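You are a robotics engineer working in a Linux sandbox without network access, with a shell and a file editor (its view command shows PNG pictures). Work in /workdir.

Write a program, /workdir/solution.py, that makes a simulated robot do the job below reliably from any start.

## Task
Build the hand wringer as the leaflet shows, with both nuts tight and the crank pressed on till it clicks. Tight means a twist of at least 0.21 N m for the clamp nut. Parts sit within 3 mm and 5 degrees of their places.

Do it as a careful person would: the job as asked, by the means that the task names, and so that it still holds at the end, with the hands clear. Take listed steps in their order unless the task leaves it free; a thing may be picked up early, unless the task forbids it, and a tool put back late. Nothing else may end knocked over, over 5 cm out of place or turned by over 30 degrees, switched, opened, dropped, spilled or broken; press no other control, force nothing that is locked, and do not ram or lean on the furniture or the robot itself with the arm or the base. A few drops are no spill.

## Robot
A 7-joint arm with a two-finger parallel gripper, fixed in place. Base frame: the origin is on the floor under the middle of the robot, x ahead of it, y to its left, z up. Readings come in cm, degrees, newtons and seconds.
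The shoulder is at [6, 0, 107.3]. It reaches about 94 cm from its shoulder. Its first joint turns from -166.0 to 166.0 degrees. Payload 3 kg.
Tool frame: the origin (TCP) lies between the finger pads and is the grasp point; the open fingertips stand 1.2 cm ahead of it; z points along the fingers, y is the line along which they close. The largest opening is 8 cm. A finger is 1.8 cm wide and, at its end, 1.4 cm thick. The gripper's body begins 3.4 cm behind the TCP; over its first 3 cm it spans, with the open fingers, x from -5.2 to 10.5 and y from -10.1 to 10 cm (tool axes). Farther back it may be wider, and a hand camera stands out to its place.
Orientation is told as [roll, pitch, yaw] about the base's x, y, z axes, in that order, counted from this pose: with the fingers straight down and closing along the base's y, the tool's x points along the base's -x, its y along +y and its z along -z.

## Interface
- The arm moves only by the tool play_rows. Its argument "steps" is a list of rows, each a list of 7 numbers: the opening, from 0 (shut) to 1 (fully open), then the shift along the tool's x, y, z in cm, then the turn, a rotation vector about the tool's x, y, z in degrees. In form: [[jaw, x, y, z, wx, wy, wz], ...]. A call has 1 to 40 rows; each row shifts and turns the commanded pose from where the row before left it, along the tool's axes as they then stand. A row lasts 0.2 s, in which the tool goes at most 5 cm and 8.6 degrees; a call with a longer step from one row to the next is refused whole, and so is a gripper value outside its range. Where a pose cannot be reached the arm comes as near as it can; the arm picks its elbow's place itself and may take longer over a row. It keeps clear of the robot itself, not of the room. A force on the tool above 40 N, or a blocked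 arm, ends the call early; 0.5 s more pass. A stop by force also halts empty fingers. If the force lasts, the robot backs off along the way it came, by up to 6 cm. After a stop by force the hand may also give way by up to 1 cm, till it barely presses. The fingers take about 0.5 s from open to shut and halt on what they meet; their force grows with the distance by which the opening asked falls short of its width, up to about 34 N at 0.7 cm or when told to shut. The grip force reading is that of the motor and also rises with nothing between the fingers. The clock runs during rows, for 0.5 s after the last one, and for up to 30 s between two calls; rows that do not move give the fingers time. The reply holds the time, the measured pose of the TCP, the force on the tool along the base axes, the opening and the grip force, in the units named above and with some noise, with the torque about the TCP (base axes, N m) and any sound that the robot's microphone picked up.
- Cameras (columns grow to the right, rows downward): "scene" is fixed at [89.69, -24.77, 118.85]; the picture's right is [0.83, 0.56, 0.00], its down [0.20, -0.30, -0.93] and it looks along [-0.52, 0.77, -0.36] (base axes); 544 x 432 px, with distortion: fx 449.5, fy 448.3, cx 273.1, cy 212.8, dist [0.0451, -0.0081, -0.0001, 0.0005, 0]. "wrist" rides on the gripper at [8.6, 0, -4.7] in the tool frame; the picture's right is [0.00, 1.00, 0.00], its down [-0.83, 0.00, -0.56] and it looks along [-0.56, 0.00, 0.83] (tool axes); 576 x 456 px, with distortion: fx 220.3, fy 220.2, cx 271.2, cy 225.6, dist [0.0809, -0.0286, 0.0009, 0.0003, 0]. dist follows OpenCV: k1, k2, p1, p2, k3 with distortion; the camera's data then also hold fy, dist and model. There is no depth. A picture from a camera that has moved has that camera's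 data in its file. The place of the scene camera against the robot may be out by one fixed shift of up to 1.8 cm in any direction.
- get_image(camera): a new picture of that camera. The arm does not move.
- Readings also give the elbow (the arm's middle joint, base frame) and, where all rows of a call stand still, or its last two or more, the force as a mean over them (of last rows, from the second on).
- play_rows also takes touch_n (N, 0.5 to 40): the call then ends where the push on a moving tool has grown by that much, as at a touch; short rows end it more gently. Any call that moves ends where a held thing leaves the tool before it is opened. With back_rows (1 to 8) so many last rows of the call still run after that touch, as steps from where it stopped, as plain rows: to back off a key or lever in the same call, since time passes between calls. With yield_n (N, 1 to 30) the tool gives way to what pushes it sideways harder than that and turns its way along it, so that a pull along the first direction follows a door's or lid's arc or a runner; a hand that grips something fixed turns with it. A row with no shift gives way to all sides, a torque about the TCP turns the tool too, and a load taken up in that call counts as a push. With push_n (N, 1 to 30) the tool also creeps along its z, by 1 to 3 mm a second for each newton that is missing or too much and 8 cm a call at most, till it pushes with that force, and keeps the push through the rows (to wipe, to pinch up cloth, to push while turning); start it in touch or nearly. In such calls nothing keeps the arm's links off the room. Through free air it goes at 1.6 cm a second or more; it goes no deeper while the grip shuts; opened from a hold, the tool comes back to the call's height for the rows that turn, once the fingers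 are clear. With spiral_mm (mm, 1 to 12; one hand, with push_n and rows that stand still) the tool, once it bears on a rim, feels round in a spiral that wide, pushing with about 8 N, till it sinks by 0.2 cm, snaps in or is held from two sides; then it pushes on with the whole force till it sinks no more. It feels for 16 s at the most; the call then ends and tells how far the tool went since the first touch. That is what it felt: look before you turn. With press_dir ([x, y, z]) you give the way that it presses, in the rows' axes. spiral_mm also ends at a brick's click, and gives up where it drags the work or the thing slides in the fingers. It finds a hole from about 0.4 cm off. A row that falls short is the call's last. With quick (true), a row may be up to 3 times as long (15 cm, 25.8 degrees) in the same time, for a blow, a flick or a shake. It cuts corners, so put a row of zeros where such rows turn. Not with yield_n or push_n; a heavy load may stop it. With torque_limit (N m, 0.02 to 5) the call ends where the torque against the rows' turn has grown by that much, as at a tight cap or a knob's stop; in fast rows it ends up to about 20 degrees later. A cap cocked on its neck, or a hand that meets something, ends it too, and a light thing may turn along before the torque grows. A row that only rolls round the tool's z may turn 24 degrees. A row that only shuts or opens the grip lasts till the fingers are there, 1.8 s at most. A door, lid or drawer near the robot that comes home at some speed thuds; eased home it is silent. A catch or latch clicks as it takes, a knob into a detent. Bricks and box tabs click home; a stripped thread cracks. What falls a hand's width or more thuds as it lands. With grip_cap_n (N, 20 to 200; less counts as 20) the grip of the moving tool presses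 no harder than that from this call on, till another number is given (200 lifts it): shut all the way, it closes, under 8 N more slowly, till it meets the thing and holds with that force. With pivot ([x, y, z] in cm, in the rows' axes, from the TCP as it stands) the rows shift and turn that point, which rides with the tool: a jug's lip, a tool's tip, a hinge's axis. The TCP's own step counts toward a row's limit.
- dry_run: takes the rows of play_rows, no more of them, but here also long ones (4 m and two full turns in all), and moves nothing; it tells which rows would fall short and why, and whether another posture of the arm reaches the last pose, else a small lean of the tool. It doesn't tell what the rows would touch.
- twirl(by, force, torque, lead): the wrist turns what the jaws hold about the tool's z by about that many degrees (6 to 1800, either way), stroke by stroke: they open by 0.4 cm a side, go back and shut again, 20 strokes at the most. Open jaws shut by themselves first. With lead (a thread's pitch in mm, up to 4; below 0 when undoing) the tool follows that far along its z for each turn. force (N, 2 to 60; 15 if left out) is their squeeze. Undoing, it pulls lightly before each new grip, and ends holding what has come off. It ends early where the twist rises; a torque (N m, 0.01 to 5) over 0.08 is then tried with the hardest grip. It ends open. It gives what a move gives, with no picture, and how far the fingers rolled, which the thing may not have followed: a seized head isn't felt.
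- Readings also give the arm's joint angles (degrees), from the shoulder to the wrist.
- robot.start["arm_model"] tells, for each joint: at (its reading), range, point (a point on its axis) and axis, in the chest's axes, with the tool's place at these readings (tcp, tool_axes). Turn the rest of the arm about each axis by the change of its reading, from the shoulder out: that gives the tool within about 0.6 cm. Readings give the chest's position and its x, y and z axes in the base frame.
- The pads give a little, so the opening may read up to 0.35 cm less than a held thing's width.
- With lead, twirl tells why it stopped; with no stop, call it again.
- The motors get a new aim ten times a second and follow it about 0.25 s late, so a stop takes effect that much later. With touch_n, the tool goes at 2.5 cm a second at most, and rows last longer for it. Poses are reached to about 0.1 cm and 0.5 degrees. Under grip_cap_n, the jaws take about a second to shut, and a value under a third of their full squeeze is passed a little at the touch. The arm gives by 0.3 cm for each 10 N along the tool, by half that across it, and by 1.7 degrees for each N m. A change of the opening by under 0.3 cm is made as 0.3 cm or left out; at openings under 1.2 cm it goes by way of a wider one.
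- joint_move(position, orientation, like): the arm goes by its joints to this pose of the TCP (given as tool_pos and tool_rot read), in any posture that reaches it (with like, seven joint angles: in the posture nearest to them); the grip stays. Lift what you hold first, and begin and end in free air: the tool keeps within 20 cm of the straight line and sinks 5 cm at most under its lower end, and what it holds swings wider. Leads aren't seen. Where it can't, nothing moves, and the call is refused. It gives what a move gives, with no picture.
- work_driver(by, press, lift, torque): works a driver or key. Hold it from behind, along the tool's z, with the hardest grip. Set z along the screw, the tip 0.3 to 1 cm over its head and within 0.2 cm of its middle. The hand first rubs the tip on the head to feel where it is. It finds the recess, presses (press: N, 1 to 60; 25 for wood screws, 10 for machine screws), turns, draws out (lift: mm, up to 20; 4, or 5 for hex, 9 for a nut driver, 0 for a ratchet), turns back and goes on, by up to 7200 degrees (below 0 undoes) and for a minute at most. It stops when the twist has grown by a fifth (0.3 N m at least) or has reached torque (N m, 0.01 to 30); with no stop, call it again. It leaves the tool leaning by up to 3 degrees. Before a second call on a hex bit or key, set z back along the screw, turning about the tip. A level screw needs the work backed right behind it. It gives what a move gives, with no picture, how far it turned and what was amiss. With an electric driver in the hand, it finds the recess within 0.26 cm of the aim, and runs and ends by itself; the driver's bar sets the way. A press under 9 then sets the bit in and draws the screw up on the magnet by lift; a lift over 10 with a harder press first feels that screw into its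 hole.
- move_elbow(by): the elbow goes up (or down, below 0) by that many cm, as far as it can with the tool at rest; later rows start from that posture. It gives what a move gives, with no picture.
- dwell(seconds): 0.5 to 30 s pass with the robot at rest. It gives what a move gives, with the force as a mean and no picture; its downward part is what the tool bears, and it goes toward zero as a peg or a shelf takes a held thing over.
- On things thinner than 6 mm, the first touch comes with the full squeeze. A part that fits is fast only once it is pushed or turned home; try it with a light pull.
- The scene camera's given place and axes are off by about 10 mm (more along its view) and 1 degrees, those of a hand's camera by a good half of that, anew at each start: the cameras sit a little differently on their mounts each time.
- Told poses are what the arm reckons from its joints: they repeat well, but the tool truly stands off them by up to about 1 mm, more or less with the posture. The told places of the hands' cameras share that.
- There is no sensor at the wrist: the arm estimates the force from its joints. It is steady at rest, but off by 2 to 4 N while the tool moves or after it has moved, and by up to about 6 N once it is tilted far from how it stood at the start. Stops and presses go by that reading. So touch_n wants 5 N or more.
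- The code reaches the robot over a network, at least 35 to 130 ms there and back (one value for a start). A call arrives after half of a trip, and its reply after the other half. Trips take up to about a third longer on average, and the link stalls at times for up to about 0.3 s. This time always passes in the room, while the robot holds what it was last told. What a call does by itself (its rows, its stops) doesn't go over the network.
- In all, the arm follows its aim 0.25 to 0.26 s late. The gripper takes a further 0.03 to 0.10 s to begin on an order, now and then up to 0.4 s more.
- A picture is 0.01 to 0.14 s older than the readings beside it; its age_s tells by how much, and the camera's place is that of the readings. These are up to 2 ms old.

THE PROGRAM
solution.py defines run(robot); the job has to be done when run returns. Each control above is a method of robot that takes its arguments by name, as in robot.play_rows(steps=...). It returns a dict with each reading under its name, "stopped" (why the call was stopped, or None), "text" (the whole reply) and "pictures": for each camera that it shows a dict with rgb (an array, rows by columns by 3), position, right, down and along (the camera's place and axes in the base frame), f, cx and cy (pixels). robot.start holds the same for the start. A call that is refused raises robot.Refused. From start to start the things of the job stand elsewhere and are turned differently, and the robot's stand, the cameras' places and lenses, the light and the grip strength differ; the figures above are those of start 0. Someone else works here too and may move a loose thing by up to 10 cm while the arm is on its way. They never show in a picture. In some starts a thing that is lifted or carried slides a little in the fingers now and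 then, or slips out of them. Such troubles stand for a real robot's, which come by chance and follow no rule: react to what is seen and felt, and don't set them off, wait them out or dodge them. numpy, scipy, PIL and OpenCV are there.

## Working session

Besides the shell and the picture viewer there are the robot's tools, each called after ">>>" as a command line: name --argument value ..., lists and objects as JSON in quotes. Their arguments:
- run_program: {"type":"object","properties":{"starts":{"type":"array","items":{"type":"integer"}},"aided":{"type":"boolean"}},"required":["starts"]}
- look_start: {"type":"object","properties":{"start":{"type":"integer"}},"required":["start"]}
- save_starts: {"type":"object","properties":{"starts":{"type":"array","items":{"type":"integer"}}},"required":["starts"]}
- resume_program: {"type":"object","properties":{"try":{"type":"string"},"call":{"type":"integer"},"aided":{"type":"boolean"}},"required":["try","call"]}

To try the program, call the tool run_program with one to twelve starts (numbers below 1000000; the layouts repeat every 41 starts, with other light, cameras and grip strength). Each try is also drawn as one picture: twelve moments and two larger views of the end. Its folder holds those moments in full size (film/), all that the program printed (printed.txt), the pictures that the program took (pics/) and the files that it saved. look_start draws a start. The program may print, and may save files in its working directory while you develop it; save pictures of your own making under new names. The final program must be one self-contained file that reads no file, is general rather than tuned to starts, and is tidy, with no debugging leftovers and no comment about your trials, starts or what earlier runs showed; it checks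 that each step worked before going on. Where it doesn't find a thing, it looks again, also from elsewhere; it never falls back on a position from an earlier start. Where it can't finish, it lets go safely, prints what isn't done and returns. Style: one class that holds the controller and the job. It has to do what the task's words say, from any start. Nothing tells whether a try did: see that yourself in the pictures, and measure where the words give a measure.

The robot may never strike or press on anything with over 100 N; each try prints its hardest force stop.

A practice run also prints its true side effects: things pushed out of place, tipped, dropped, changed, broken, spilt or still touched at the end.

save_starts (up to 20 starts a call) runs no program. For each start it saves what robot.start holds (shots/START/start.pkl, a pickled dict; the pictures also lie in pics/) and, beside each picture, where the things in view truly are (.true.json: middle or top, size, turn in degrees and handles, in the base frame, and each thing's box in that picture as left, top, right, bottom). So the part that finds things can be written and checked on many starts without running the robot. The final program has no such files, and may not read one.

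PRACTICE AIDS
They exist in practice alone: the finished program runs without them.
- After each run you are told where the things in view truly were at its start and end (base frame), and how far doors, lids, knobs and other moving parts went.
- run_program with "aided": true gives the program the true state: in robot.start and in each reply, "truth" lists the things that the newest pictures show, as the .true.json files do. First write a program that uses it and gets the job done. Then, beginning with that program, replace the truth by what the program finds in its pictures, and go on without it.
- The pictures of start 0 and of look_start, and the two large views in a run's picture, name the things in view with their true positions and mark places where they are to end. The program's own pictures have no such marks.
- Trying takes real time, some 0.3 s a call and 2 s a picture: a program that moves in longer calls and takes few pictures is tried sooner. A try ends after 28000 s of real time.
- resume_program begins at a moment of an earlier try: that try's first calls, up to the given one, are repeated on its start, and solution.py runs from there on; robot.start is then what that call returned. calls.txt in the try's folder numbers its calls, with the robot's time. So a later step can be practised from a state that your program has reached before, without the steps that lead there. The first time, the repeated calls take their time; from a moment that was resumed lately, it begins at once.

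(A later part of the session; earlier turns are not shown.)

```bash
cd /workdir; cat src/p2*.py src/p3*.py
```

```text
# ---------------------------------------------------------------- pictures

def through_lens(view, xy):
    k1, k2, p1, p2, k3 = view.dist
    x, y = xy[..., 0], xy[..., 1]
    r = x * x + y * y
    gain = 1 + r * (k1 + r * (k2 + r * k3))
    return np.stack([x * gain + 2 * p1 * x * y + p2 * (r + 2 * x * x),
                     y * gain + p1 * (r + 2 * y * y) + 2 * p2 * x * y], -1)


def project(view, points, camera=None):
    camera = view.pose if camera is None else camera
    q = (np.asarray(points, float) - camera[:3, 3]) @ camera[:3, :3]
    xy = q[..., :2] / np.maximum(q[..., 2:], 1e-3)
    outside = (xy ** 2).sum(-1, keepdims=True) > 2.6
    return np.where(outside, 9 * unit(xy), through_lens(view, xy)) * view.focal + view.centre


def rays_at(view, pixels):
    seen = (np.asarray(pixels, float) - view.centre) / view.focal
    xy = seen.copy()
    for _ in range(7):
        xy = np.clip(xy + seen - through_lens(view, xy), -1.4, 1.4)
    return unit(np.concatenate([xy, np.ones_like(xy[..., :1])], -1) @ view.pose[:3, :3].T)


def on_level(view, pixels, height):
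    """Where the pixels' rays meet the level plane at that height."""
    rays, eye = rays_at(view, pixels), view.pose[:3, 3]
    return eye + rays * (height - eye[2]) / np.minimum(rays[..., 2:], -1e-3)


def in_picture(view, pixels, margin=5):
    size = np.array(view.rgb.shape[1::-1])
    return ((pixels > margin) & (pixels < size - 1 - margin)).all(-1)


def sample(image, pixels):
    """The image's values at fractional pixels; 0 outside it."""
    flat = np.clip(pixels.reshape(-1, 2), -9, 9999).astype(np.float32)
    grid = np.vstack([flat, np.zeros((-len(flat) % 512 or 512, 2), np.float32)]).reshape(-1, 512, 2)
    values = cv2.remap(image, grid, None, cv2.INTER_LINEAR)
    return values.reshape(-1, *image.shape[2:])[:len(flat)].reshape(pixels.shape[:-1] + image.shape[2:])


def ramp(x, zero, one):
    return np.clip((x - zero) / (one - zero), 0, 1)


def tones(rgb):
    """Logarithms of red over green, of green over blue and of the brightness."""
    r, g, b = np.moveaxis(cv2.GaussianBlur(rgb, (0, 0), 0.7) + 6, -1, 0)
    return np.dstack([np.log(r / g), np.log(g / b), np.log((r + g + b) / 3)])


def greyness(rg, gb, zero, one):
    return ramp(gb + 0.5 * rg, zero, one) * ramp(rg, -0.24, -0.15) * ramp(rg, 0.2, 0.1)


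# How much a pixel looks like each paint, from 0 to 1, by its tones counted from the table's.
PAINTS = {
    "green": lambda rg, gb, light: ramp(rg, -0.14, -0.32) * ramp(gb, -0.3, -0.18),
    "red": lambda rg, gb, light: ramp(rg - 0.5 * gb, 0.3, 0.6),
    "blue": lambda rg, gb, light: ramp(gb, -0.22, -0.4) * ramp(rg, -0.12, -0.25),
    "bronze": lambda rg, gb, light: (ramp(gb + 0.5 * rg + 0.12 * np.minimum(light, 0), 0.12, 0.36)
                                     * ramp(rg - gb, 0.3, 0.1)),
    "black": lambda rg, gb, light: (ramp(light, -0.4, -0.75) * ramp(np.abs(rg + 0.05), 0.25, 0.15)
                                    * ramp(gb, 0.06, -0.02) * ramp(gb, -0.44, -0.32)),
    "wood": lambda rg, gb, light: ramp(rg + gb, 0.07, 0.17) * ramp(rg - gb, 0.35, 0.2),
    "cream": lambda rg, gb, light: greyness(rg, gb, -0.012, -0.05) * ramp(light, -0.7, -0.4),
    "steel": lambda rg, gb, light: greyness(rg, gb, -0.04, -0.1),
    "wire": lambda rg, gb, light: greyness(rg, gb, -0.03, -0.08),
    "paper": lambda rg, gb, light: greyness(rg, gb, -0.04, -0.1),
    "bright": lambda rg, gb, light: 3.5 * np.maximum(light, -0.45),
}
LOOKALIKES = [{"cream", "steel", "wire", "tray", "lettering", "finger", "hand"}, {"wood", "rest", "bronze"},
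              {"black", "pad"}]


def likeness(view, paint):
    if paint not in view.masks:
        view.masks[paint] = PAINTS[paint](*np.moveaxis(tones(view.rgb) - view.table, -1, 0)).astype(np.float32)
    return view.masks[paint]


def covered(view, solids):
    """The pixels that the solids cover, with a small rim."""
    mask = np.zeros(view.rgb.shape[:2], np.uint8)
    for s in solids:
        points = skin([s], 2.5)
        points = points[(points - view.pose[:3, 3]) @ view.pose[:3, 2] > 0.5]
        if len(points):
            cv2.fillConvexPoly(mask, cv2.convexHull(np.rint(project(view, points)).astype(np.int32)), 1)
    return cv2.dilate(mask, np.ones((5, 5))) > 0


def patches(view, paint, known):
    """The borders of the patches of that paint which neither the hand nor a known solid explains."""
    mask = ((likeness(view, paint) > 0.5) & ~covered(view, view.hand + known)).astype(np.uint8)
    mask = cv2.morphologyEx(mask, cv2.MORPH_CLOSE, np.ones((3, 3)))
    borders = cv2.findContours(mask, cv2.RETR_LIST, cv2.CHAIN_APPROX_NONE)[0]
    return [border[:, 0] for border in borders if cv2.contourArea(border, True) < -6]


def filled(view, solids, poses):
    """For each pose, how well the picture shows the solids' paints where they would then be."""
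    shares = []
    for paint in {s.paint for s in solids} & set(PAINTS):
        points = skin([s for s in solids if s.paint == paint], 0.8)
        pixels = project(view, apply_all(poses, points[::1 + len(points) // 90]))
        shares.append(sample(likeness(view, paint), pixels).mean(1))
    return np.mean(shares, 0)


def painted(view, solids, others):
    """How much like the first solid's paint each pixel looks in which a solid of that paint should show."""
    own = [s for s in solids if s.paint == solids[0].paint]
    near = covered(view, own)
    pixels = np.argwhere(near)[:, ::-1]
    mask = np.zeros(near.shape, np.uint8)
    if len(pixels):
        everything = own + [s for s in solids if s.paint != solids[0].paint] + [*others, *view.hand]
        first = cast(everything, view.pose[:3, 3], rays_at(view, pixels))[0]
        mask[near] = (0 <= first) & (first < len(own))
    return likeness(view, solids[0].paint)[cv2.erode(mask, np.ones((3, 3))) > 0]


def glimpse(view, centre, radius, paints, others):
    """Rays round a point: the eye, their directions and free lengths, and how much of each paint they show.

    Rays that end on something known which looks like one of the paints are left out."""
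    eye, ticks = view.pose[:3, 3], np.linspace(-radius, radius, 40)
    points = centre + np.array(list(product(ticks, ticks))) @ view.pose[:3, :2].T
    rays, pixels, solids = unit(points - eye), project(view, points), [*others, *view.hand]
    first, free = cast(solids, eye, rays)
    misleading = {"paper", *paints}.union(*(family for family in LOOKALIKES if family & paints))
    keep = in_picture(view, pixels) & np.array([s.paint not in misleading for s in solids] + [True])[first]
    coil = np.ones((1 + 2 * int(0.25 * view.focal[0] / np.linalg.norm(centre - eye)),) * 2)
    return eye, rays[keep], free[keep], {
        paint: sample(cv2.morphologyEx(likeness(view, paint), cv2.MORPH_CLOSE, coil), pixels[keep]) for paint in paints}


def agreement(solids, glimpses):
    """How well the solids cover their paints, and nothing else, from 0 to 1."""
    names, both, either = np.array([s.paint for s in solids] + [""]), 0, 30
    for eye, rays, free, shown in glimpses:
        first, reach = cast(solids, eye, rays)
        for paint, alike in shown.items():
            own = (names[first] == paint) & (reach < free + 0.2)
            both += alike[own].sum()
            either += own.sum() + alike[~own].sum()
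    return both / either


def visible_outline(view, solids, others):
    """Outline points of the solids that nothing hides, their pixels, normals and paints."""
    eye = view.pose[:3, 3]
    points, tangents, owners = [], [], []
    for i, s in enumerate(solids):
        if s.paint in PAINTS:
            p, t = outline(s, eye, 3 * np.linalg.norm(s.pose[:3, 3] - eye) / view.focal[0])
            shown = in_picture(view, project(view, p), 7)
            points.append(p[shown]), tangents.append(t[shown]), owners.append(np.full(shown.sum(), i))
    points, tangents, owners = np.vstack(points), np.vstack(tangents), np.concatenate(owners)
    pixels = project(view, points)
    normals = unit(project(view, points + 0.01 * tangents) - pixels)[:, ::-1] * (1, -1)
    middles = np.array([s.pose[:3, 3] for s in solids])[owners]
    outward = pixels - project(view, points + 0.02 * (middles - points))
    normals *= np.sign((outward * normals).sum(1))[:, None]
    everything = list(solids) + list(others)
    names = np.array([s.paint for s in everything] + [""])
    probes = np.vstack([pixels + step * normals for step in (-1.5, 1.0, 2.5)])
    first, reach = (a.reshape(3, -1) for a in cast(everything, eye, rays_at(view, probes)))
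    behind = reach[1:] > np.linalg.norm(points - eye, axis=1) - 0.3
    free = (first[0] == owners) & (behind & (names[first[1:]] != names[owners])).all(0)
    return points[free], pixels[free], normals[free], names[owners[free]]


def find_edges(view, paint, pixels, normals, reach):
    """Where the paint ends along each normal, to a fraction of a pixel, and whether it does."""
    steps = np.arange(-reach - 3, reach + 3.01, 0.5)
    line = pixels[:, None] + steps[None, :, None] * normals[:, None]
    band = np.stack([line + k * (normals[:, ::-1] * (1, -1))[:, None] for k in (-1, 0, 1)])
    alike = sample(likeness(view, "bright" if paint == "cream" else paint), band).mean(0)
    colours = sample(view.rgb, band).mean(0)
    k, rows = np.arange(6, len(steps) - 6), np.arange(len(pixels))
    drop = sum(alike[:, k - d] - alike[:, k + d] for d in (2, 3, 4)) / 3
    best = (drop * (1 - 0.3 * (steps[k] / reach) ** 2)).argmax(1)
    found, at = drop[rows, best] > 0.45, k[best]
    for _ in range(2):
        window = colours[rows[:, None], at[:, None] + np.arange(-4, 5)]
        change = window[:, 0] - window[:, -1]
        contrast = (change ** 2).sum(1) + 1e-6
        share = np.clip(((window - window[:, -1:]) * change[:, None]).sum(2) / contrast[:, None], 0, 1)
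        offset = steps[at] - 2.25 + share.sum(1) / 2
        at = np.clip(np.rint((offset - steps[0]) * 2).astype(int), 4, len(steps) - 5)
    edges = pixels + offset[:, None] * normals
    return edges, found & (contrast > 15 ** 2) & in_picture(view, edges, 3)


def match_outline(view, solids, others, reach):
    """Model points, their edges in the picture with normals, and how many were looked for."""
    points, pixels, normals, names = visible_outline(view, solids, [*others, *view.hand])
    found = np.zeros(len(points), bool)
    for paint in set(names):
        m = names == paint
        pixels[m], found[m] = find_edges(view, paint, pixels[m], normals[m], reach)
    return points[found], pixels[found], normals[found], len(points)


def solve(misfit, start, sigma, scale):
    """Robust least squares on pixel errors, with parameters that lie about `sigma` from zero."""
    x, sigma = np.array(start, float), np.asarray(sigma, float)
    for _ in range(2):
        error = misfit(x)
        slopes = np.stack([(misfit(x + 1e-3 * e) - error) / 1e-3 for e in np.eye(len(x))], 1)
        change = np.zeros(len(x))
        for width in scale * np.array([3, 2, 1.3, 1, 1]):
            weights = 1 / (1 + ((error + slopes @ change) / width) ** 2) / (2 * scale) ** 2
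            normal = slopes.T @ (slopes * weights[:, None]) + np.diag(sigma ** -2)
            change = -np.linalg.solve(normal, slopes.T @ (error * weights) + x / sigma ** 2)
        x += change
    return x



class WringerJob:
    """The controller and the job. A step that does not work out raises RuntimeError."""

    def __init__(self, robot):
        self.robot = robot
        self.arm = robot.start["arm_model"]
        self.chest = np.array(robot.start["chest position"], float)
        self.shoulder = self.chest + self.arm["point"][0]
        points, axes = np.array(self.arm["point"], float), unit(np.array(self.arm["axis"], float))
        self.hinges = np.dstack([np.c_[points, np.ones(7)], np.c_[axes, np.zeros(7)]])
        self.twists = np.array([np.r_[np.c_[np.cross(np.eye(3), a), np.cross(p, a)], np.zeros((1, 4))]
                                for p, a in zip(points, axes)])
        self.flange = pose(self.arm["tcp"], np.array(self.arm["tool_axes"]).T)
        self.jaw = 8.0
        self.mount = np.eye(4)
        self.table, self.table_tone = TABLE, None
        self.frame, self.things = None, []
        self.held, self.in_hand, self.way_back = None, None, None
        self.awkward, self.missing, self.inspections, self.clicked = [], [], [], False
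        self.cloud, self.ground = cloud_of(()), None
        self.random = np.random.default_rng(0)
        self.sync(robot.start)

    # ------------------------------------------------------------ the arm's geometry

    def forward(self, joints):
        """The tool's pose, and a point and the axis of each joint, at these joint angles."""
        angles = np.radians(np.subtract(joints, self.arm["at"]))[:, None, None]
        links = [pose(self.chest)]
        for T in np.eye(4) + np.sin(angles) * self.twists + (1 - np.cos(angles)) * (self.twists @ self.twists):
            links.append(links[-1] @ T)
        points, axes = (np.array(links[:7])[:, :3] @ self.hinges).transpose(2, 0, 1)
        return links[7] @ self.flange, points, axes

    def follow(self, joints, T, margin=4, elbow_fixed=False):
        """The joint angles that the arm takes from `joints` to reach T, or None near its limits."""
        q = np.array(joints, float)
        for _ in range(25):
            tool, points, axes = self.forward(q)
            error = np.concatenate([T[:3, 3] - tool[:3, 3], 0.4 * turn_of(T[:3, :3] @ tool[:3, :3].T)])
            if np.linalg.norm(error) < 0.05:
                low, high = np.array(self.arm["range"]).T
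                return q if (q > low + margin).all() and (q < high - margin).all() and q[3] > 28 + margin else None
            slopes = np.vstack([np.radians(cross(axes.T, (tool[:3, 3] - points).T)), 0.4 * axes.T])
            slopes[:, 2] *= not elbow_fixed
            change = np.linalg.solve(slopes.T @ slopes + 1e-4 * np.eye(7), slopes.T @ error)
            q += change * min(1, 25 / np.abs(change).max())
        return None

    def posture(self, T, elbow=0):
        """Joint angles with the elbow on top, swung by about that angle, that reach T well, or None."""
        c = self.polar(T)
        if np.linalg.norm(apply(T, (0, 0, -20.7)) - self.shoulder) > 81:
            return None
        return self.follow([c[0] - 0.7 * elbow, c[1] - 35, elbow, 170 - 1.1 * c[1], 0, 60, -c[5]], T, 6, True)

    def polar(self, T):
        """A pose as bearing from the shoulder, radius, height, lean (two angles) and twist."""
        way = T[:3, 3] - self.shoulder
        R = turn((0, 0, -bearing(way))) @ T[:3, :3] @ DOWN
        tilt = unit(np.cross((0, 0, 1), R[:, 2])) * np.degrees(np.arccos(np.clip(R[2, 2], -1, 1)))
        twist = wrap(turn_of(turn(-tilt) @ R)[2], -135)
        return np.array([bearing(way), np.hypot(way[0], way[1]), T[2, 3], tilt[0], tilt[1], twist])

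    def swing(self, start, goal):
        """Poses from start to goal round the shoulder, the wrist turning the way that it can."""
        a, b = self.polar(start), self.polar(goal)
        n = 2 + int(max(apart(start, goal)[0] / 2.5, np.abs(b - a)[3:].max() / 8))
        return [shift(*self.shoulder[:2]) @ spin(z=c[0])
                @ pose((c[1], 0, c[2]), turn((c[3], c[4], 0)) @ turn((0, 0, c[5])) @ DOWN)
                for c in np.linspace(a, b, n)]

    def raised(self, T, height, inward):
        rise = max(0, height - T[2, 3])
        return shift(*(rise * inward * unit(self.shoulder[:2] - T[:2, 3])), rise) @ T

    # ------------------------------------------------------------ keeping clear

    def map_room(self, without=None):
        """Notes where everything stands, for the checks that follow."""
        things = [t for t in self.things if t.seen and t is not without and t is not self.held]
        self.cloud = cloud_of(tuple((t.name, tuple(t.pose.flat)) for t in things))

    def gap(self, solids):
        """The least room, beyond their margins, between the solids and the table or anything on it."""
        margins = np.array([MARGINS.get(s.paint, 0) for s in solids])
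        middles = np.array([s.pose[:3, 3] for s in solids])
        sizes = np.linalg.norm([s.half for s in solids], axis=1) + margins
        least = min([3.0] + [lowest(solids[i]) - self.table - margins[i]
                             for i in np.flatnonzero(middles[:, 2] - sizes < self.table + 3)])
        bounds = self.cloud.query(middles, distance_upper_bound=sizes.max() + 3)[0] - sizes
        for i in np.argsort(bounds):
            if bounds[i] < least:
                near = self.cloud.data[self.cloud.query_ball_point(middles[i], sizes[i] + least, return_sorted=False)]
                least = depth_outside(solids[i], near).min(initial=least + margins[i]) - margins[i]
        return least

    def body(self, joints, on_tool=()):
        """The solids of the hand and the arm, with more that are given in the tool's axes."""
        tool, points, axes = self.forward(joints)
        solids = placed(tool, [*PALM, *on_tool])
        for axis, link in ((axes[4], FOREARM), (axes[6], WRIST)):
            solids += placed(pose(points[5], np.array([cross(axes[5], axis), axes[5], axis]).T), link)
        return solids

    def arm_gap(self, joints, jaw, load=()):
        return self.gap(self.body(joints, [*fingers(jaw), *load]))

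    def trace(self, joints, path, jaw, load=(), spare=0.0, slack=0.0):
        """The joint angles at the path's end, or None if the arm can't follow it and keep clear.

        Away from the path's ends it keeps `spare` more room; `slack` is what may be missing anywhere."""
        marks = np.r_[0, np.cumsum([max(d, a / 6) for d, a in map(apart, path, path[1:])])]
        for T, mark in zip(path[1:], marks[1:]):
            joints = self.follow(joints, T, 4 - 8 * slack)
            wanted = np.clip(0.15 * min(mark, marks[-1] - mark) - 0.3, 0, spare) - slack
            if joints is None or self.arm_gap(joints, jaw, load) < wanted:
                return None
        return joints

    def way_up(self, joints, start, jaw, load=(), slack=0.0):
        """A path between the pose and where nothing stands, clear both ways, and the joint angles on top; or None."""
        for first, inward in product((0, 9, 18), (0, 0.35, 0.7, -0.45)):
            corner = shift(z=first) @ start
            path = straight(start, corner) + straight(corner, self.raised(corner, self.table + OPEN_AIR, inward))
            end = self.trace(joints, path, jaw, load, 0.8, slack) if inward or not first else None
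            if end is not None and self.trace(end, path[::-1], jaw, load, slack=slack + 0.2) is not None:
                return path, end
        return None

    # ------------------------------------------------------------ moving

    def read(self, reply):
        axes = Rotation.from_euler("xyz", reply["tool_rot"], degrees=True).as_matrix() @ DOWN
        self.reply, self.tool, self.width = reply, pose(reply["tool_pos"], axes), reply["width"]
        self.joints = np.array(reply["joint angles"], float)
        self.clicked |= any(word in str(reply.get("heard")) for word in ("snap", "click"))

    def sync(self, reply):
        """Reads a reply after which the arm aims at where it stands."""
        self.read(reply)
        self.aim = self.tool

    def play(self, poses, **options):
        """Runs one row per pose; tells why the arm stopped early, or None."""
        for i in range(0, len(poses), 40):
            rows = []
            for T in poses[i:i + 40]:
                step, self.aim = inverse(self.aim) @ T, T
                rows.append([float(v) for v in (self.jaw / 8, *step[:3, 3], *turn_of(step))])
            self.read(self.robot.play_rows(steps=rows, **options))
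            distance, angle = apart(self.aim, self.tool)
            stopped = self.reply["stopped"] or (distance > 1.5 and "the arm fell short") or None
            strayed = stopped or distance > 0.4 or angle > 1.5 or set(options) - {"touch_n"}
            self.aim = self.tool if strayed else blend(self.aim, self.tool, 0.15)
            if stopped:
                return stopped
        return None

    @staticmethod
    def paced(path, speed):
        """Rows' poses along a path of close poses: at most `speed` cm a row, easing in and out."""
        marks = np.r_[0, np.cumsum([max(d / speed, a / min(8, 4 * speed), 1e-6)
                                    for d, a in map(apart, path, path[1:])])]
        if marks[-1] < 1e-3:
            return []
        n = int(np.ceil(marks[-1])) + (2 if marks[-1] > 1.5 and speed > 0.5 else 0)
        weights = np.minimum(1, np.minimum(np.arange(n) + 0.5, n - 0.5 - np.arange(n)) / (2 if speed > 0.5 else 0.5))
        at = np.interp(np.cumsum(weights) / weights.sum() * marks[-1], marks, np.arange(len(path)))
        index = np.minimum(at.astype(int), len(path) - 2)
        return [blend(path[i], path[i + 1], a - i) for i, a in zip(index, at)]

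    def line(self, goal, speed=1.5):
        """Goes straight through free air."""
        self.go([self.aim, goal], speed=speed)

    def feel(self, goal, speed=0.3, force=6):
        """Goes straight and slowly; tells whether it touched something on the way."""
        start, way = self.aim, (goal - self.aim)[:3, 3]
        stopped = self.play(self.paced([start, goal], speed), touch_n=force)
        if stopped and "as much as was asked" not in stopped:
            raise RuntimeError(stopped)
        if stopped:
            self.aim = blend(start, goal, (self.tool - start)[:3, 3] @ way / (way @ way))
        return bool(stopped)

    def set_jaw(self, opening):
        self.jaw = float(np.clip(opening, 0, 8))
        self.play([self.aim] * 3)

    def go(self, *paths, speed=2.4):
        stopped = self.play([T for path in paths for T in self.paced(path, speed)])
        if stopped:
            raise RuntimeError(stopped)

    def load(self):
        return placed(self.in_hand, SHAPES[self.held.name]) if self.held else []

    def travel(self, goal, like, then=None):
        """Goes to the goal by the lowest clear way, in a posture that can go straight on to `then`.

        Where no low way gives such a posture, it goes high up and changes to the posture `like` there."""
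        self.map_room()
        jaw, load = self.width if self.held else self.jaw, self.load()
        low = max(self.aim[2, 3], goal[2, 3])
        for height, inward in product(np.arange(low, max(low + 1, self.table + OPEN_AIR), 4), (0, 0.35, 0.7)):
            a, b = self.raised(self.aim, height, inward), self.raised(goal, height, inward)
            legs = [straight(self.aim, a), self.swing(a, b), straight(b, goal)]
            end = self.trace(self.joints, sum(legs, []), max(jaw, self.width), load, 2.0, 0.05)
            if end is not None:
                onward = then is None or self.trace(end, straight(goal, then), jaw) is not None
                if onward and (self.held or abs(end[2] - like[2]) < 35) and self.way_up(end, goal, jaw, load):
                    return self.go(*legs)
                break
        out, back = (next(filter(None, (self.way_up(*where, jaw, load, slack) for slack in (0, 0.15, 0.4))), None)
                     for where in ((self.joints, self.aim), (like, goal)))
        if not (out and back):
            raise RuntimeError("no clear way")
        self.go(out[0])
        self.change_posture(back[1])
        if self.trace(self.joints, back[0][::-1], jaw, load, slack=0.5) is None:
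            raise RuntimeError("the arm did not take the posture")
        return self.go(back[0][::-1])

    def change_posture(self, joints):
        """Goes to these joint angles, by way of a high pose if the direct way is tight."""
        if min(self.arm_gap(q, self.width, self.load()) for q in np.linspace(self.joints, joints, 15)) < 2.9:
            high = shift(*self.shoulder[:2]) @ spin(z=self.polar(self.aim)[0]) @ pose((48, 0, self.table + 55), DOWN)
            self.go_by_joints(self.posture(high))
        self.go_by_joints(joints)

    def go_by_joints(self, joints, splits=3):
        """Where the robot refuses to go in one move, it goes in halves."""
        T = self.forward(joints)[0]
        angles = Rotation.from_matrix(T[:3, :3] @ DOWN).as_euler("xyz", degrees=True)
        try:
            self.sync(self.robot.joint_move(position=T[:3, 3].tolist(), orientation=angles.tolist(),
                                            like=joints.tolist()))
        except self.robot.Refused:
            if not splits:
                raise
            self.go_by_joints((self.joints + joints) / 2, splits - 1)
            self.go_by_joints(joints, splits - 1)
        if self.reply["stopped"]:
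            raise RuntimeError(self.reply["stopped"])
```

```bash
cd /workdir; cat src/p4*.py
```

```text
    # ------------------------------------------------------------ seeing

    def view_of(self, picture, wrist):
        axes = Rotation.from_matrix(np.c_[picture["right"], picture["down"], picture["along"]])
        told = pose(picture["position"], axes.as_matrix())
        view = SimpleNamespace(
            rgb=picture["rgb"].astype(np.float32), told=told, pose=told, masks={}, hand=[], wrist=wrist,
            focal=np.array([picture["f"], picture.get("fy", picture["f"])]),
            centre=np.array([picture["cx"], picture["cy"]]),
            dist=np.array(picture.get("dist", np.zeros(5)), float), table=self.table_tone)
        if wrist:
            view.tool, view.width, view.pose = told @ inverse(CAMERA), self.width, told @ self.mount
            view.hand = placed(view.tool, fingers(self.width) + PALM[:1])
        if not wrist or view.table is None:
            view.table = np.float32([0.06, 0.15, np.percentile(tones(view.rgb)[..., 2], 60)])
        return view

    def look(self, camera="wrist"):
        return self.view_of(self.robot.get_image(camera=camera)["pictures"][camera], camera == "wrist")

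    def sight(self, target, heading, dip, distance):
        """The tool's pose from which the hand camera looks at the target."""
        camera = spin(z=heading) @ spin(y=dip) @ pose((-distance, 0, 0), [[0, 0, 1], [1, 0, 0], [0, 1, 0]])
        return pose(target) @ camera @ inverse(CAMERA)

    def look_from(self, T):
        """A picture with the tool at that pose, or None if the arm does not get there."""
        joints = self.posture(T)
        self.map_room()
        if joints is None or self.arm_gap(joints, self.width) < 2 or not self.way_up(joints, T, self.width):
            return None
        self.travel(T, joints)
        return self.look()

    def look_from_above(self, target, heading, dip, distance):
        """A picture from as near there as the arm reaches, with the tool well over everything."""
        out = bearing(target - self.shoulder)
        places = (self.sight(target, heading + share * wrap(out - heading), dip - 30 * share, distance + 16 * share)
                  for share in np.linspace(0, 1, 8))
        return next(filter(None, (self.look_from(self.raised(T, self.table + 30, 0)) for T in places)), None)

    def close_views(self, target, size):
        """Up to three pictures of a spot from close by, from directions well apart in which little hides it."""
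        solids, marks, places = self.solids_besides(), target + np.r_[np.eye(3)[:2], -np.eye(3)[:2]] * 1.2, []
        for heading, dip, distance in product(range(0, 360, 30), (45, 60, 75), size + np.array([15, 21, 29])):
            T = self.sight(target, heading, dip, distance)
            eye = (T @ CAMERA)[:3, 3]
            hidden = np.mean(cast(solids, eye, unit(marks - eye))[1] < distance - 2.5)
            if T[2, 3] > self.table + 9 and hidden < 0.6:
                cost = distance / 8 + 4 * hidden + abs(self.polar(T)[5] - 20) / 200
                places.append(SimpleNamespace(tool=T, way=unit(target - eye), cost=cost))
        views = []
        while places and len(views) < 3:
            places.sort(key=lambda place: -place.cost)
            chosen = places.pop()
            view = self.look_from(chosen.tool)
            if view:
                views.append(view)
                for place in places:
                    place.cost += 8 * max(0, place.way @ chosen.way - 0.65)
        return views

    def fit(self, solids, anchor, views, sigma, reaches, others=()):
        """The motion that lays the solids' outline on the pictures' edges, and the share that then fits.

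        `sigma` tells how far the solids may be off along and about the anchor's axes."""
        def motion(six):
            return anchor @ nudge(six) @ inverse(anchor)

        def misfit(six):
            return np.concatenate([((project(view, apply(motion(six), points)) - edges) * normals).sum(1)
                                   for view, points, edges, normals, _ in seen])

        x = np.zeros(6)
        near = min(np.linalg.norm(view.pose[:3, 3] - anchor[:3, 3]) for view in views)
        slack = 0.7 + 0.06 * views[0].focal[0] / near
        for reach in reaches:
            matches = [match_outline(view, placed(motion(x), solids), others, reach) for view in views]
            seen = [(view, apply(inverse(motion(x)), m[0]), *m[1:]) for view, m in zip(views, matches)]
            x = solve(misfit, x, sigma, max(0.4 * slack, reach / 6))
        return motion(x), (np.abs(misfit(x)) < slack).sum() / (sum(m[-1] for m in matches) + 8)

    def spot_frame(self, view):
        """The frame's rough pose from the green in one picture, and how well that fits."""
        green = likeness(view, "green")
        marks = [(k * CHEEK, y, z) for k in SIDES for y in (-2.1, 2.1) for z in np.arange(3, 17, 1.5)]
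        marks += [(x, y, 1) for x in np.arange(-12, 13, 2.0) for y in (-4.8, 4.8)]
        marks = np.array(marks)
        count, labels, stats, _ = cv2.connectedComponentsWithStats((green > 0.5).astype(np.uint8))
        best, best_score = None, 0
        for label in 1 + np.argsort(-stats[1:, cv2.CC_STAT_AREA])[:4]:
            if stats[label, cv2.CC_STAT_AREA] < 150:
                break
            pixels = np.argwhere(labels == label)[::5, ::-1]
            guess = np.r_[np.median(on_level(view, pixels, self.table + 4), 0)[:2], 0]
            if not 20 < np.linalg.norm(guess[:2] - self.shoulder[:2]) < 110:
                continue
            for blur, span, gap, fan, angle in ((4, 16, 2, 90, 10), (2, 3, 0.75, 10, 2.5)):
                soft = cv2.GaussianBlur(green, (0, 0), blur)
                ticks = np.arange(-span, span + 0.1, gap)
                spots = np.array([(guess[0] + x, guess[1] + y, self.table) for x in ticks for y in ticks])
                yaws = guess[2] + np.arange(-fan, fan, angle)
                scores = np.array([np.sqrt(sample(soft, project(view, spots[:, None] + apply(spin(z=yaw), marks))))
                                   .mean(1) for yaw in yaws])
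                i, j = np.unravel_index(scores.argmax(), scores.shape)
                guess = np.r_[spots[j, :2], yaws[i]]
            if scores.max() > best_score:
                away = bearing(guess[:2] - self.shoulder[:2])
                yaw = away + wrap(2 * (guess[2] + 90 - away)) / 2 - 90
                best, best_score = shift(guess[0], guess[1], self.table) @ spin(z=yaw), scores.max()
        return best, best_score

    def find_frame(self):
        """Finds the frame with the hand camera; the scene camera tells where to look first."""
        self.line(self.raised(self.aim, self.table + 36, 0), 3)
        guess, score = self.spot_frame(self.view_of(self.robot.start["pictures"]["scene"], False))
        targets = [guess[:3, 3]] if score > 0.6 else []
        targets += [apply(shift(*self.shoulder[:2], self.table) @ spin(z=a), (60, 0, 0))
                    for a in (0, 40, 80, 120, -40, -80, -120)]
        for target in targets:
            for _ in range(2):
                view = self.look_from_above(target, bearing(target - self.shoulder), 68, 44)
                guess, score = self.spot_frame(view) if view else (None, 0)
                if score < 0.5:
                    break
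                motion, quality = self.fit(placed(guess, SHAPES["frame"]), guess, [view],
                                           (3, 3, 1, 1, 1, 8), (10, 6, 4, 2))
                guess = motion @ guess
                if quality > 0.5:
                    self.frame = guess
                    ring = [(x, y, 0) for x in np.arange(-30, 31, 1.5) for y in np.arange(-18, 16, 1.5)]
                    pixels = project(view, apply(guess, ring))
                    seen = sample(tones(view.rgb), pixels[in_picture(view, pixels)])
                    self.table_tone = view.table = np.median(seen[seen[:, 2] > np.median(seen[:, 2]) - 0.15], 0)
                    view.masks.clear()
                    return view
                target = guess[:3, 3]
        raise RuntimeError("the frame was not found")

    def calibrate(self, views):
        """Finds the frame's pose and how the hand camera really sits, from views all round."""
        start, x = self.frame, np.zeros(12)
        start = shift(*start[:2, 3], self.table) @ spin(z=bearing(start[:3, 0]))
        for reach in (12, 8, 5, 3, 2, 2):
            seen = []
            for view in views:
                view.pose = view.told @ nudge(x[6:])
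                now = start @ nudge(x[:6])
                points, *rest = match_outline(view, placed(now, SHAPES["frame"]), (), reach)
                seen.append((view, apply(inverse(now), points), *rest))

            def misfit(z):
                frame, mount = start @ nudge(z[:6]), nudge(z[6:])
                return np.concatenate([
                    ((project(view, apply(frame, points), view.told @ mount) - edges) * normals).sum(1)
                    for view, points, edges, normals, _ in seen])

            x = solve(misfit, x, (3, 3, 0.02, 0.01, 0.01, 5, 0.6, 0.6, 0.6, 1, 1, 1), max(0.35, reach / 6))
        self.frame, self.mount = start @ nudge(x[:6]), nudge(x[6:])
        self.table = self.frame[2, 3]
        for view in views:
            view.pose = view.told @ self.mount
        return (np.abs(misfit(x)) < 1).sum() / sum(s[-1] for s in seen)

    def views_round(self, plan):
        """Pictures from places that are given in the frame's axes, as far as the arm gets to them."""
        for spot, heading, dip, distance in plan:
            way = bearing(self.frame[:3, 1]) + heading
            view = self.look_from_above(apply(self.frame, spot), way, dip, distance)
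            if view:
                yield view

    def solids_besides(self, part=None):
        return [s for t in self.things if t.seen and t is not part for s in shape_of(t)]

    def spot_leaflet(self, views):
        """The pose of the leaflet, which stands behind the frame."""
        rim = [(x, 0, 0, -1) for x in range(-20, 21, 4)] + [(21 * k, y, k, 0) for k in SIDES for y in range(2, 20, 3)]
        rim = np.array(rim, float)
        marks = [apply(spin(x=54), np.c_[rim[:, :2] + step * rim[:, 2:], 0 * rim[:, 0]]) for step in (-1.5, 1.5)]
        poses = np.array([self.frame @ shift(x, y) @ spin(z=yaw) for x in range(-24, 25, 2)
                          for y in np.arange(7, 36, 1.5) for yaw in range(-32, 33, 4)])
        inner, outer = (apply_all(poses, points) for points in marks)
        scores = 0
        for view in views:
            soft = cv2.GaussianBlur(likeness(view, "paper") * ~covered(view, view.hand), (0, 0), 2)
            table = (1 - soft) * ~covered(view, view.hand)
            scores += (sample(soft, project(view, inner)) * sample(table, project(view, outer))).sum(1)
        best = poses[scores.argmax()]
        return self.fit(placed(best, SHAPES["leaflet"]), best, views, (3, 3, 0.01, 0.01, 0.01, 5),
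                        (12, 8, 4), self.solids_besides())[0] @ best

    def settle(self, name, T, views, others, loose=1.0, level=True):
        """The pose of a part that lies about at T, and how well it fits the pictures."""
        anchor = pose(apply(T, SHAPES[name][0].pose[:3, 3]))
        sigma = (loose, loose, *((0.02, 0.05, 0.05) if level else (0.5, 12, 12)), 15 * loose)
        motion, quality = self.fit(placed(T, SHAPES[name]), anchor, views, sigma, (8, 5, 3, 3), others)
        T = motion @ T
        if name == "beam":
            ways = [T, T @ spin(z=180)]
            T = min(ways, key=lambda way: self.brightness(views, apply(way, BEAM_HOLES)) + 0.7 * (way is not T))
        return T, quality

    @staticmethod
    def brightness(views, points):
        """How much brighter than the table the points look, summed over the pictures that show them."""
        shown = [(view, pixel) for view in views for pixel in project(view, points) if in_picture(view, pixel)]
        return sum(min(0, sample(likeness(view, "bright"), pixel)) for view, pixel in shown)

    def turned_ways(self, name, ways):
        """For each way of lying, its poses all round with the part's main solid over the origin."""
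        middle = SHAPES[name][0].pose[:3, 3]
        ways = [shift(*-apply(way, middle)[:2], self.table) @ way for way in ways]
        return [np.array([spin(z=yaw) @ way for yaw in range(0, 360, 15)]) for way in ways]

    def match(self, name, seed, ways, span, views, others):
        """Poses of the part within `span` of the seed, each with how well it fits; the best first."""
        ticks, fits = np.linspace(-span, span, 5), []
        for way in self.turned_ways(name, ways):
            poses = np.array([seed @ shift(x, y) @ way for x in ticks for y in ticks])
            scores = sum(filled(view, SHAPES[name], poses.reshape(-1, 4, 4)) for view in views).reshape(25, -1)
            best = scores.max(0).argmax()
            for k in (best, (best + (12 if SIZES[name] > 9 else 6)) % 24):
                fits.append(self.settle(name, poses[scores[:, k].argmax(), k], views, others))
        return sorted(fits, key=lambda fit: -fit[1])

    def spot(self, name, views, ways, anywhere=False):
        """The poses at which the pictures show a part of that name, the surest first."""
        main, others = SHAPES[name][0], self.solids_besides()
        known = [s for s in others if not anywhere or s.paint not in ("green", "rest", "tray")]
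        length, poses = 2 * max(main.half.max(), 1.2), np.vstack(self.turned_ways(name, ways))
        seeds = []
        for view in views:
            for border in patches(view, main.paint, known):
                rim = on_level(view, border, poses[0, 2, 3])
                middle, sides, yaw = cv2.minAreaRect(rim[:, :2].astype(np.float32))
                if 0.5 * length < max(sides) < 1.3 * length + 3 and np.linalg.norm(middle - self.frame[:2, 3]) < 70:
                    seed = shift(*middle) @ spin(z=yaw)
                    shares = sorted(filled(other, SHAPES[name], seed @ poses).max() for other in views)
                    seeds.append((np.mean(shares[-3:]), seed))
        found, tried = [], []
        for share, seed in sorted(seeds, key=lambda item: -item[0]):
            if share > 0.3 and len(tried) < 6 and all(apart(seed, other)[0] > 0.6 * length for other in tried):
                tried.append(seed)
                found.append(self.match(name, seed, ways, max(0.3, length / 16), views, others)[0])
        found.sort(key=lambda fit: -fit[1])
        return [fit for i, fit in enumerate(found) if all(apart(fit[0], T)[0] > 0.6 * length for T, _ in found[:i])]

    def find_parts(self, views, names):
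        """Finds in the pictures the parts that stand as they were laid out."""
        for name in names:
            missing = [t for t in self.things if t.name == name and not t.seen]
            for part, (T, quality) in zip(missing, self.spot(name, views, RESTING[name][:1]) if missing else ()):
                part.pose, part.seen = T, quality > KINDS[name].sure

    def pose_at(self, name, middle, views):
        """The pose, flat or leaning, in which a part near that point best fits the pictures; None if none does."""
        solids, others, kind = SHAPES[name], self.solids_besides(), KINDS[name]
        centre, paints = solids[0].pose[:3, 3], {s.paint for s in solids} - {"steel", "axis"}
        glimpses = [glimpse(view, middle, 1.1 * SIZES[name] + 2.2, paints, others) for view in views]
        self.map_room()

        def covering(T):
            return agreement(placed(T, solids), glimpses)

        def rated(T, quality=0, bonus=0):
            share = covering(T) - 0.5 * max(0, abs(self.gap(placed(T, solids)) - 0.1) - 0.25)
            return SimpleNamespace(pose=T, share=share, quality=quality, rating=2.5 * share + quality + bonus)

        def shaken(T, spread):
            anchor, steps = pose(apply(T, centre)), spread * np.repeat([1, 50 / SIZES[name]], 3)
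            return anchor @ nudge(self.random.normal(0, steps)) @ inverse(anchor) @ T

        flat = foremost([rated(*fit, 0.15) for fit in self.match(name, shift(*middle[:2]), RESTING[name], 0.6, views, others)], 3)
        faint = "cream" in paints
        if flat[0].quality > max(kind.close, kind.sure) and flat[0].share > (0.05 if faint else 0.5):
            return flat[0].pose
        if faint:
            return None
        shifts = self.random.uniform((-2, -2, -0.3), (2, 2, 2), (150, 3))
        start = apply(max((shift(*way) @ flat[0].pose for way in shifts), key=covering), centre)
        pool = flat + foremost([rated(pose(start, R) @ shift(*-centre))
                            for R in Rotation.random(250, self.random).as_matrix()], 7)
        pool = [rated(fit.pose) for fit in pool]
        for spread in np.geomspace(0.5, 0.06, 90):
            pool = [foremost([fit, rated(shaken(fit.pose, spread))])[0] for fit in pool]
        fit = foremost(flat + [rated(*self.settle(name, fit.pose, views, others, 0.3, False)) for fit in foremost(pool, 6)])[0]
        return fit.pose if fit.quality > 0.6 * kind.sure and fit.share > 0.42 else None

    def inspect(self, part, T):
        """Looks at a place from close by and from several sides, to see whether and how the part lies there."""
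        self.inspections.append((part.name, T))
        middle = apply(T, SHAPES[part.name][0].pose[:3, 3])
        views = self.close_views(middle, SIZES[part.name])
        for view in views:
            self.notice_changes(view)
        T = self.pose_at(part.name, middle, views) if len(views) > 1 else None
        if T is not None:
            part.pose, part.seen, part.inspected = T, True, True

    def search(self, lost):
        """Looks for these parts over their last places, then all round. Places that misled it are passed over."""
        spots = [apply(inverse(self.frame), (*t.pose[:2, 3], self.table)) for t in lost[:2]]
        plan = [(spot, heading, 72, 30) for spot in spots for heading in (-35, 45)] + SURVEY + WIDER_SURVEY
        views, hints, earlier = [], [], len(self.inspections)

        def follow_up(least, count):
            for share, part, T in sorted(hints, key=lambda hint: -hint[0]):
                same = [i for i, (name, place) in enumerate(self.inspections)
                        if name == part.name and apart(T, place)[0] < 1 + SIZES[name] / 3]
                fresh = len(same) < 3 and max(same, default=-1) < earlier
                if fresh and not part.seen and share > least and len(self.inspections) < earlier + count:
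                    self.inspect(part, T)
            return all(t.seen for t in lost)

        for view in self.views_round(plan if lost else []):
            views.append(view)
            hints += [(quality / KINDS[t.name].sure, t, T) for t in lost if not t.seen and len(views) > 1
                      for T, quality in self.spot(t.name, views[-4:], RESTING[t.name], len(views) > 3)]
            if follow_up(0.75, 3 * len(lost)):
                return
        if not follow_up(0.3, 6 * len(lost)):
            self.inspections.clear()

    def take_stock(self):
        """Finds the frame, the leaflet and every part."""
        views = [self.find_frame(), *self.views_round(SURVEY)]
        if self.calibrate(views) < 0.6:
            raise RuntimeError("the frame could not be measured")
        self.things = [thing("frame", self.frame)]
        self.things.append(thing("leaflet", self.spot_leaflet(views)))
        self.things += [thing(name, self.frame, seen=False) for name, _ in STEPS]
        self.find_parts(views, ("top roller", "drive roller"))
        a, b = (t for t in self.things if t.name.endswith("roller"))
        if a.seen and b.seen and apart(a.pose, b.pose)[0] < 7:
            self.things.append(thing("rest", pose((*(a.pose + b.pose)[:2, 3] / 2, self.table), a.pose[:3, :3])))
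        self.find_parts(views, RESTING)
        self.search([t for t in self.things if not t.seen])
        self.things.sort(key=lambda t: -t.pose[:3, 3] @ self.frame[:3, 0])
        self.map_room()
        points = self.cloud.data[1:]
        self.ground = cv2.convexHull(points[points[:, 2] < self.table + 2.5, :2].astype(np.float32))

    def notice_changes(self, view):
        """Counts as lost each loose part that should be in the picture and is not."""
        for part in self.things:
            shown = in_picture(view, project(view, apply(part.pose, SKINS[part.name]))).mean() > 0.7
            if part.loose and part.seen and part is not self.held and shown and apart(part.pose, view.pose)[0] < 35:
                kind, others = KINDS[part.name], self.solids_besides(part)
                alike = painted(view, shape_of(part), others)
                if len(alike) > 100 and alike.mean() < 0.25 * kind.alike:
                    part.seen = self.settle(part.name, part.pose, [view], others, 0.3)[1] > 0.6 * kind.sure
```

```bash
cd /workdir; cat src/p5*.py
```

```text
    # ------------------------------------------------------------ choosing grips

    def pinches(self, part):
        """The pinches that the part offers from above: each with the part's pose and the upright tool's."""
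        stances = [part.pose @ twin for twin in KINDS[part.name].twins]
        upmost = max(stance[2, 2] for stance in stances)
        for stance, pinch, sign in product(stances, KINDS[part.name].pinches, SIDES):
            closing = sign * stance[:3, pinch.axis]
            repeated = sign < 0 and pinch.axis == 0 and len(stances) > 9
            if abs(closing[2]) < 0.45 and stance[2, 2] > upmost - 0.6 and not repeated:
                across = unit(np.cross(closing, (0, 0, -1)))
                yield pinch, stance, pose(apply(stance, pinch.point), np.c_[across, closing, np.cross(across, closing)])

    def grip_at(self, pinch, stance, upright, tilt, aside=0.0, higher=0.0, roll=0.0, yaw=0.0):
        """A grip that leans by `tilt`. Off centre or askew, it counts on the jaws to drag the part into line."""
        square = upright @ spin(y=tilt) @ shift(z=-pinch.back)
        tool = upright @ spin(z=yaw) @ spin(x=roll) @ spin(y=tilt) @ shift(0, aside, -pinch.back)
        span = round(pinch.width + 2 * abs(aside) + 0.03 * (abs(yaw) + abs(roll)), 1)
        tips = min(map(lowest, placed(tool, fingers(min(8, span + 2)))))
        lift = max(higher, self.table + 0.22 - tips)
        cost = lean(square) / 7 + abs(pinch.point[0]) / 3 + abs(self.polar(tool)[5] - 45) / 200
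        cost += 2 * abs(aside) + 3 * higher + abs(roll) / 3 + abs(yaw) / 6
        return SimpleNamespace(tool=shift(z=lift) @ tool, in_hand=inverse(shift(z=lift) @ square) @ stance,
                               width=pinch.width, span=span, lift=lift, cost=cost, elbows=ELBOWS)

    def grips(self, part):
        """Square grips on the part's pinches."""
        grips = (self.grip_at(*pinch, tilt) for pinch in self.pinches(part) for tilt in range(-49, 50, 7))
        return [grip for grip in grips if grip.lift < 0.7]

    def rough_grips(self, part):
        """Grips off centre and askew for a part in a tight corner, found by a random search for room."""
        top = apply(part.pose, skin(SHAPES[part.name][:1], 0.5))[:, 2].max()
        low, high = np.array([(-58, -2.3, 0, -20, -42, -90), (58, 2.3, 0.7, 20, 42, 90)])
        self.map_room()

        def rated(pinch, way):
            grip = self.grip_at(*pinch, *way[:5])
            grip.pinch, grip.way, grip.elbows, grip.rating = pinch, way, way[5:], -9
            joints = self.posture(grip.tool, way[5])
            if joints is not None and grip.span < 7.3:
                jaws = placed(grip.tool, fingers(grip.span + 0.7))
                bite = top - max(lowest(s) for s in jaws if s.paint == "pad")
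                room = min(0.5, self.gap(self.body(joints)), 0.4 + self.gap(jaws), 3 * bite - 1.5)
                grip.rating = room - 0.02 * grip.cost - abs(way[5]) / 1000
                grip.cost += 10 * (0.5 - room)
            return grip

        pool = [rated(pinch, self.random.uniform(low, high)) for pinch in islice(cycle(self.pinches(part)), 4000)]
        pool = foremost(pool, 24)
        for spread in np.geomspace(0.1, 0.015, 200):
            trials = [rated(grip.pinch, np.clip(self.random.normal(grip.way, spread * (high - low)), low, high))
                      for grip in pool]
            pool = [foremost(pair)[0] for pair in zip(pool, trials)]
        return pool

    def reach(self, T, jaw, lead_in, load=(), elbows=ELBOWS):
        """A posture `lead_in` off T that has a way up with the load and from which the tool goes straight to T.

        Gives its joint angles and a cost for a swung elbow and tight room, or None."""
        if self.gap(placed(T, PALM + fingers(jaw))) < 0:
            return None
        before = shift(*lead_in) @ T
        for elbow in elbows:
            joints = self.posture(T, elbow)
            if joints is not None and self.arm_gap(joints, jaw) >= 0:
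                joints = self.trace(joints, straight(T, before), jaw)
                if joints is not None and self.way_up(joints, before, jaw, load):
                    return joints, abs(elbow) / 20 + 2 * max(0, 1 - self.gap(placed(T, PALM)))
        return None

    def plan_pick(self, part, grips, plan):
        """The best of the grips for which `plan` finds a way to set the part down, or None."""
        best, reached = None, {}
        for grip in sorted(grips, key=lambda grip: grip.cost):
            if best and grip.cost > best.total - best.put.cost - 0.5:
                break
            key = grip.tool.round(2).tobytes()
            if key not in reached:
                self.map_room()
                load = placed(grip.in_hand, SHAPES[part.name])
                jaws = np.minimum(8, grip.span + np.array([2, 1.3, 0.7])).round(1)
                ways = ((jaw, self.reach(grip.tool, jaw, HOVER, load, grip.elbows)) for jaw in jaws)
                reached[key] = next(((jaw, *way) for jaw, way in ways if way), None)
            if reached[key]:
                self.map_room(without=part)
                grip.jaw, grip.joints, cost = reached[key]
                grip.plan, grip.put = plan, plan(grip.in_hand, grip.width)
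                if grip.put:
                    grip.total = grip.cost + cost + grip.put.cost + (grip.span + 2 - grip.jaw) / 2
                    best = grip if not best or grip.total < best.total else best
        return best

    def release_pose(self, name, seat, in_hand, width):
        """The tool's pose at which it lets the part go: at the seat, or as deep in the slot as it gets."""
        tool = seat @ inverse(in_hand)
        if tool[2, 2] > -np.cos(np.radians(KINDS[name].lean)):
            return None
        top = 0 if name == "crank" else KINDS[name].entered - 0.3
        best = None
        for rise in np.linspace(top, 0, 1 + int(top / 0.1)):
            if self.gap(placed(shift(z=rise) @ tool, PALM + fingers(width + 0.8))) < 0:
                break
            best = shift(z=rise) @ tool
        return best

    def plan_seating(self, name, seat, in_hand, width):
        """How to bring the part, held like this, to its seat; None if that can't be done."""
        turns = {"nut": [spin(z=a) for a in range(0, 360, 30)],
                 "crank": [spin(x=a) for a in (0, 180)]}.get(name, SAME)
        seats = sorted((seat @ way for way in turns), key=lambda T: abs(self.polar(T @ inverse(in_hand))[5] - 20))
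        for seat in seats:
            release = self.release_pose(name, seat, in_hand, width)
            if release is not None:
                bottom = min(map(lowest, placed(release @ in_hand, SHAPES[name])))
                lead_in = 4 * seat[:3, 0] if name == "crank" else (0, 0, self.table + STUD_TOP + 0.7 - bottom)
                reached = self.reach(release, width + 0.8, lead_in, placed(in_hand, SHAPES[name]))
                if reached:
                    cost = reached[1] + lean(release) / 10 + abs(self.polar(release)[5] - 20) / 100
                    cost += 3 * (name == "beam" and in_hand[0, 3] > -4)
                    return SimpleNamespace(goal=seat, release=release, before=shift(*lead_in) @ release,
                                           joints=reached[0], cost=cost, in_hand=in_hand)
        return None

    def open_spots(self, part):
        """Places on the table with room all round, within the ground that the kit covered."""
        self.map_room(without=part)
        size, ticks = SIZES[part.name], np.arange(-44, 45, 2.0)
        spots = apply(self.frame, [(x, y, 0) for x in ticks for y in ticks])[:, :2]
        inside = np.array([cv2.pointPolygonTest(self.ground, tuple(spot), True) for spot in spots])
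        spots = spots[inside > min(size, 4) - 2]
        points = self.cloud.data
        high, low = (cKDTree(points[points[:, 2] > self.table + z, :2]).query(spots)[0] for z in (5, -1))
        way = spots - self.shoulder[:2]
        radius, ahead = np.linalg.norm(way, axis=1), np.linalg.norm(self.frame[:2, 3] - self.shoulder[:2])
        toward_edge = (self.frame[:2, 3] - spots) @ self.frame[:2, 1]
        shortfalls = (14 - high, 2 * (size + 5 - low), radius - ahead, np.abs(radius - 53) - 11, (toward_edge - 8) / 3)
        cost = np.maximum(0, shortfalls).sum(0) + 0.03 * np.linalg.norm(spots - part.pose[:2, 3], axis=1)
        chosen = []
        for i in np.argsort(cost):
            if low[i] > min(size, 4) + 1.5 and all(np.linalg.norm(spots[i] - spot) > 5 for spot in chosen):
                chosen.append(spots[i])
        return chosen[:5]

    def table_release(self, name, stance, in_hand, width):
        """The tool's pose over the origin from which the part drops into the stance, and how far short it is.

        Where the hand would meet the table, it lets go a little higher, or before the turn is complete."""
        for short in (0, 7, -7, 13, -13):
            tool = stance @ inverse(in_hand) @ spin(y=short) @ in_hand
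            tool = pose((0, 0, 0), tool[:3, :3]) @ inverse(in_hand)
            rest = self.table - min(map(lowest, placed(tool @ in_hand, SHAPES[name])))
            clear = self.table + 0.03 - min(lowest(s) - MARGINS[s.paint] for s in placed(tool, PALM + fingers(width + 1)))
            if tool[2, 2] < -np.cos(np.radians(54)) and clear < rest + 0.5:
                return shift(z=max(rest, clear)) @ tool, abs(short) / 7 + 4 * max(0, clear - rest)
        return None, None

    def plan_setting_down(self, name, spots, stance, in_hand, width):
        """How to set the part down in that stance on one of the spots; None if that can't be done."""
        tool, cost = self.table_release(name, stance, in_hand, width)
        yaws = (0, 180, 30, -30, 210, 150, 60, -60, 90, -90) if cost is not None else ()
        for (rank, spot), yaw in product(enumerate(spots), yaws):
            place = shift(*spot) @ spin(z=bearing(self.frame[:3, 0]) + yaw)
            goal, release = place @ pose(axes=stance[:3, :3]), place @ tool
            goal[2, 3] = self.table - min(map(lowest, placed(goal, SHAPES[name])))
            free = self.gap(placed(shift(z=1) @ goal, SHAPES[name])) > 0.9
            reached = free and self.reach(release, width + 1, HOVER, placed(in_hand, SHAPES[name]), ELBOWS[:3])
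            if reached and reached[1] < 3.2:
                return SimpleNamespace(goal=goal, release=release, before=shift(*HOVER) @ release, joints=reached[0],
                                       cost=cost + reached[1] + rank + lean(release) / 20, in_hand=in_hand)
        return None

    def ways_down(self, part):
        """Plans for setting the part down on an open spot, those that leave it most upright first."""
        spots = self.open_spots(part)
        stances = [stance for way in RESTING[part.name] for stance in (way, inverse(way))]
        stances = {(stance[:3, :3].round(2) + 0).tobytes(): stance for stance in stances}
        return [partial(self.plan_setting_down, part.name, spots, stance) for stance in stances.values()]

    def plan_move(self, part, grips):
        """A grip with which the part gets to an open spot, as upright as it can be made in one go."""
        return next(filter(None, (self.plan_pick(part, grips, plan) for plan in self.ways_down(part))), None)

    def plan_fitting(self, part, side):
        """A grip with which the part gets to its seat in one go, or None."""
        plan = partial(self.plan_seating, part.name, self.seat_of(part.name, side))
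        return self.plan_pick(part, self.grips(part), plan)

    def seat_of(self, name, side):
        x, y, z = KINDS[name].seat
        return self.frame @ shift(side * x, y, z)
```

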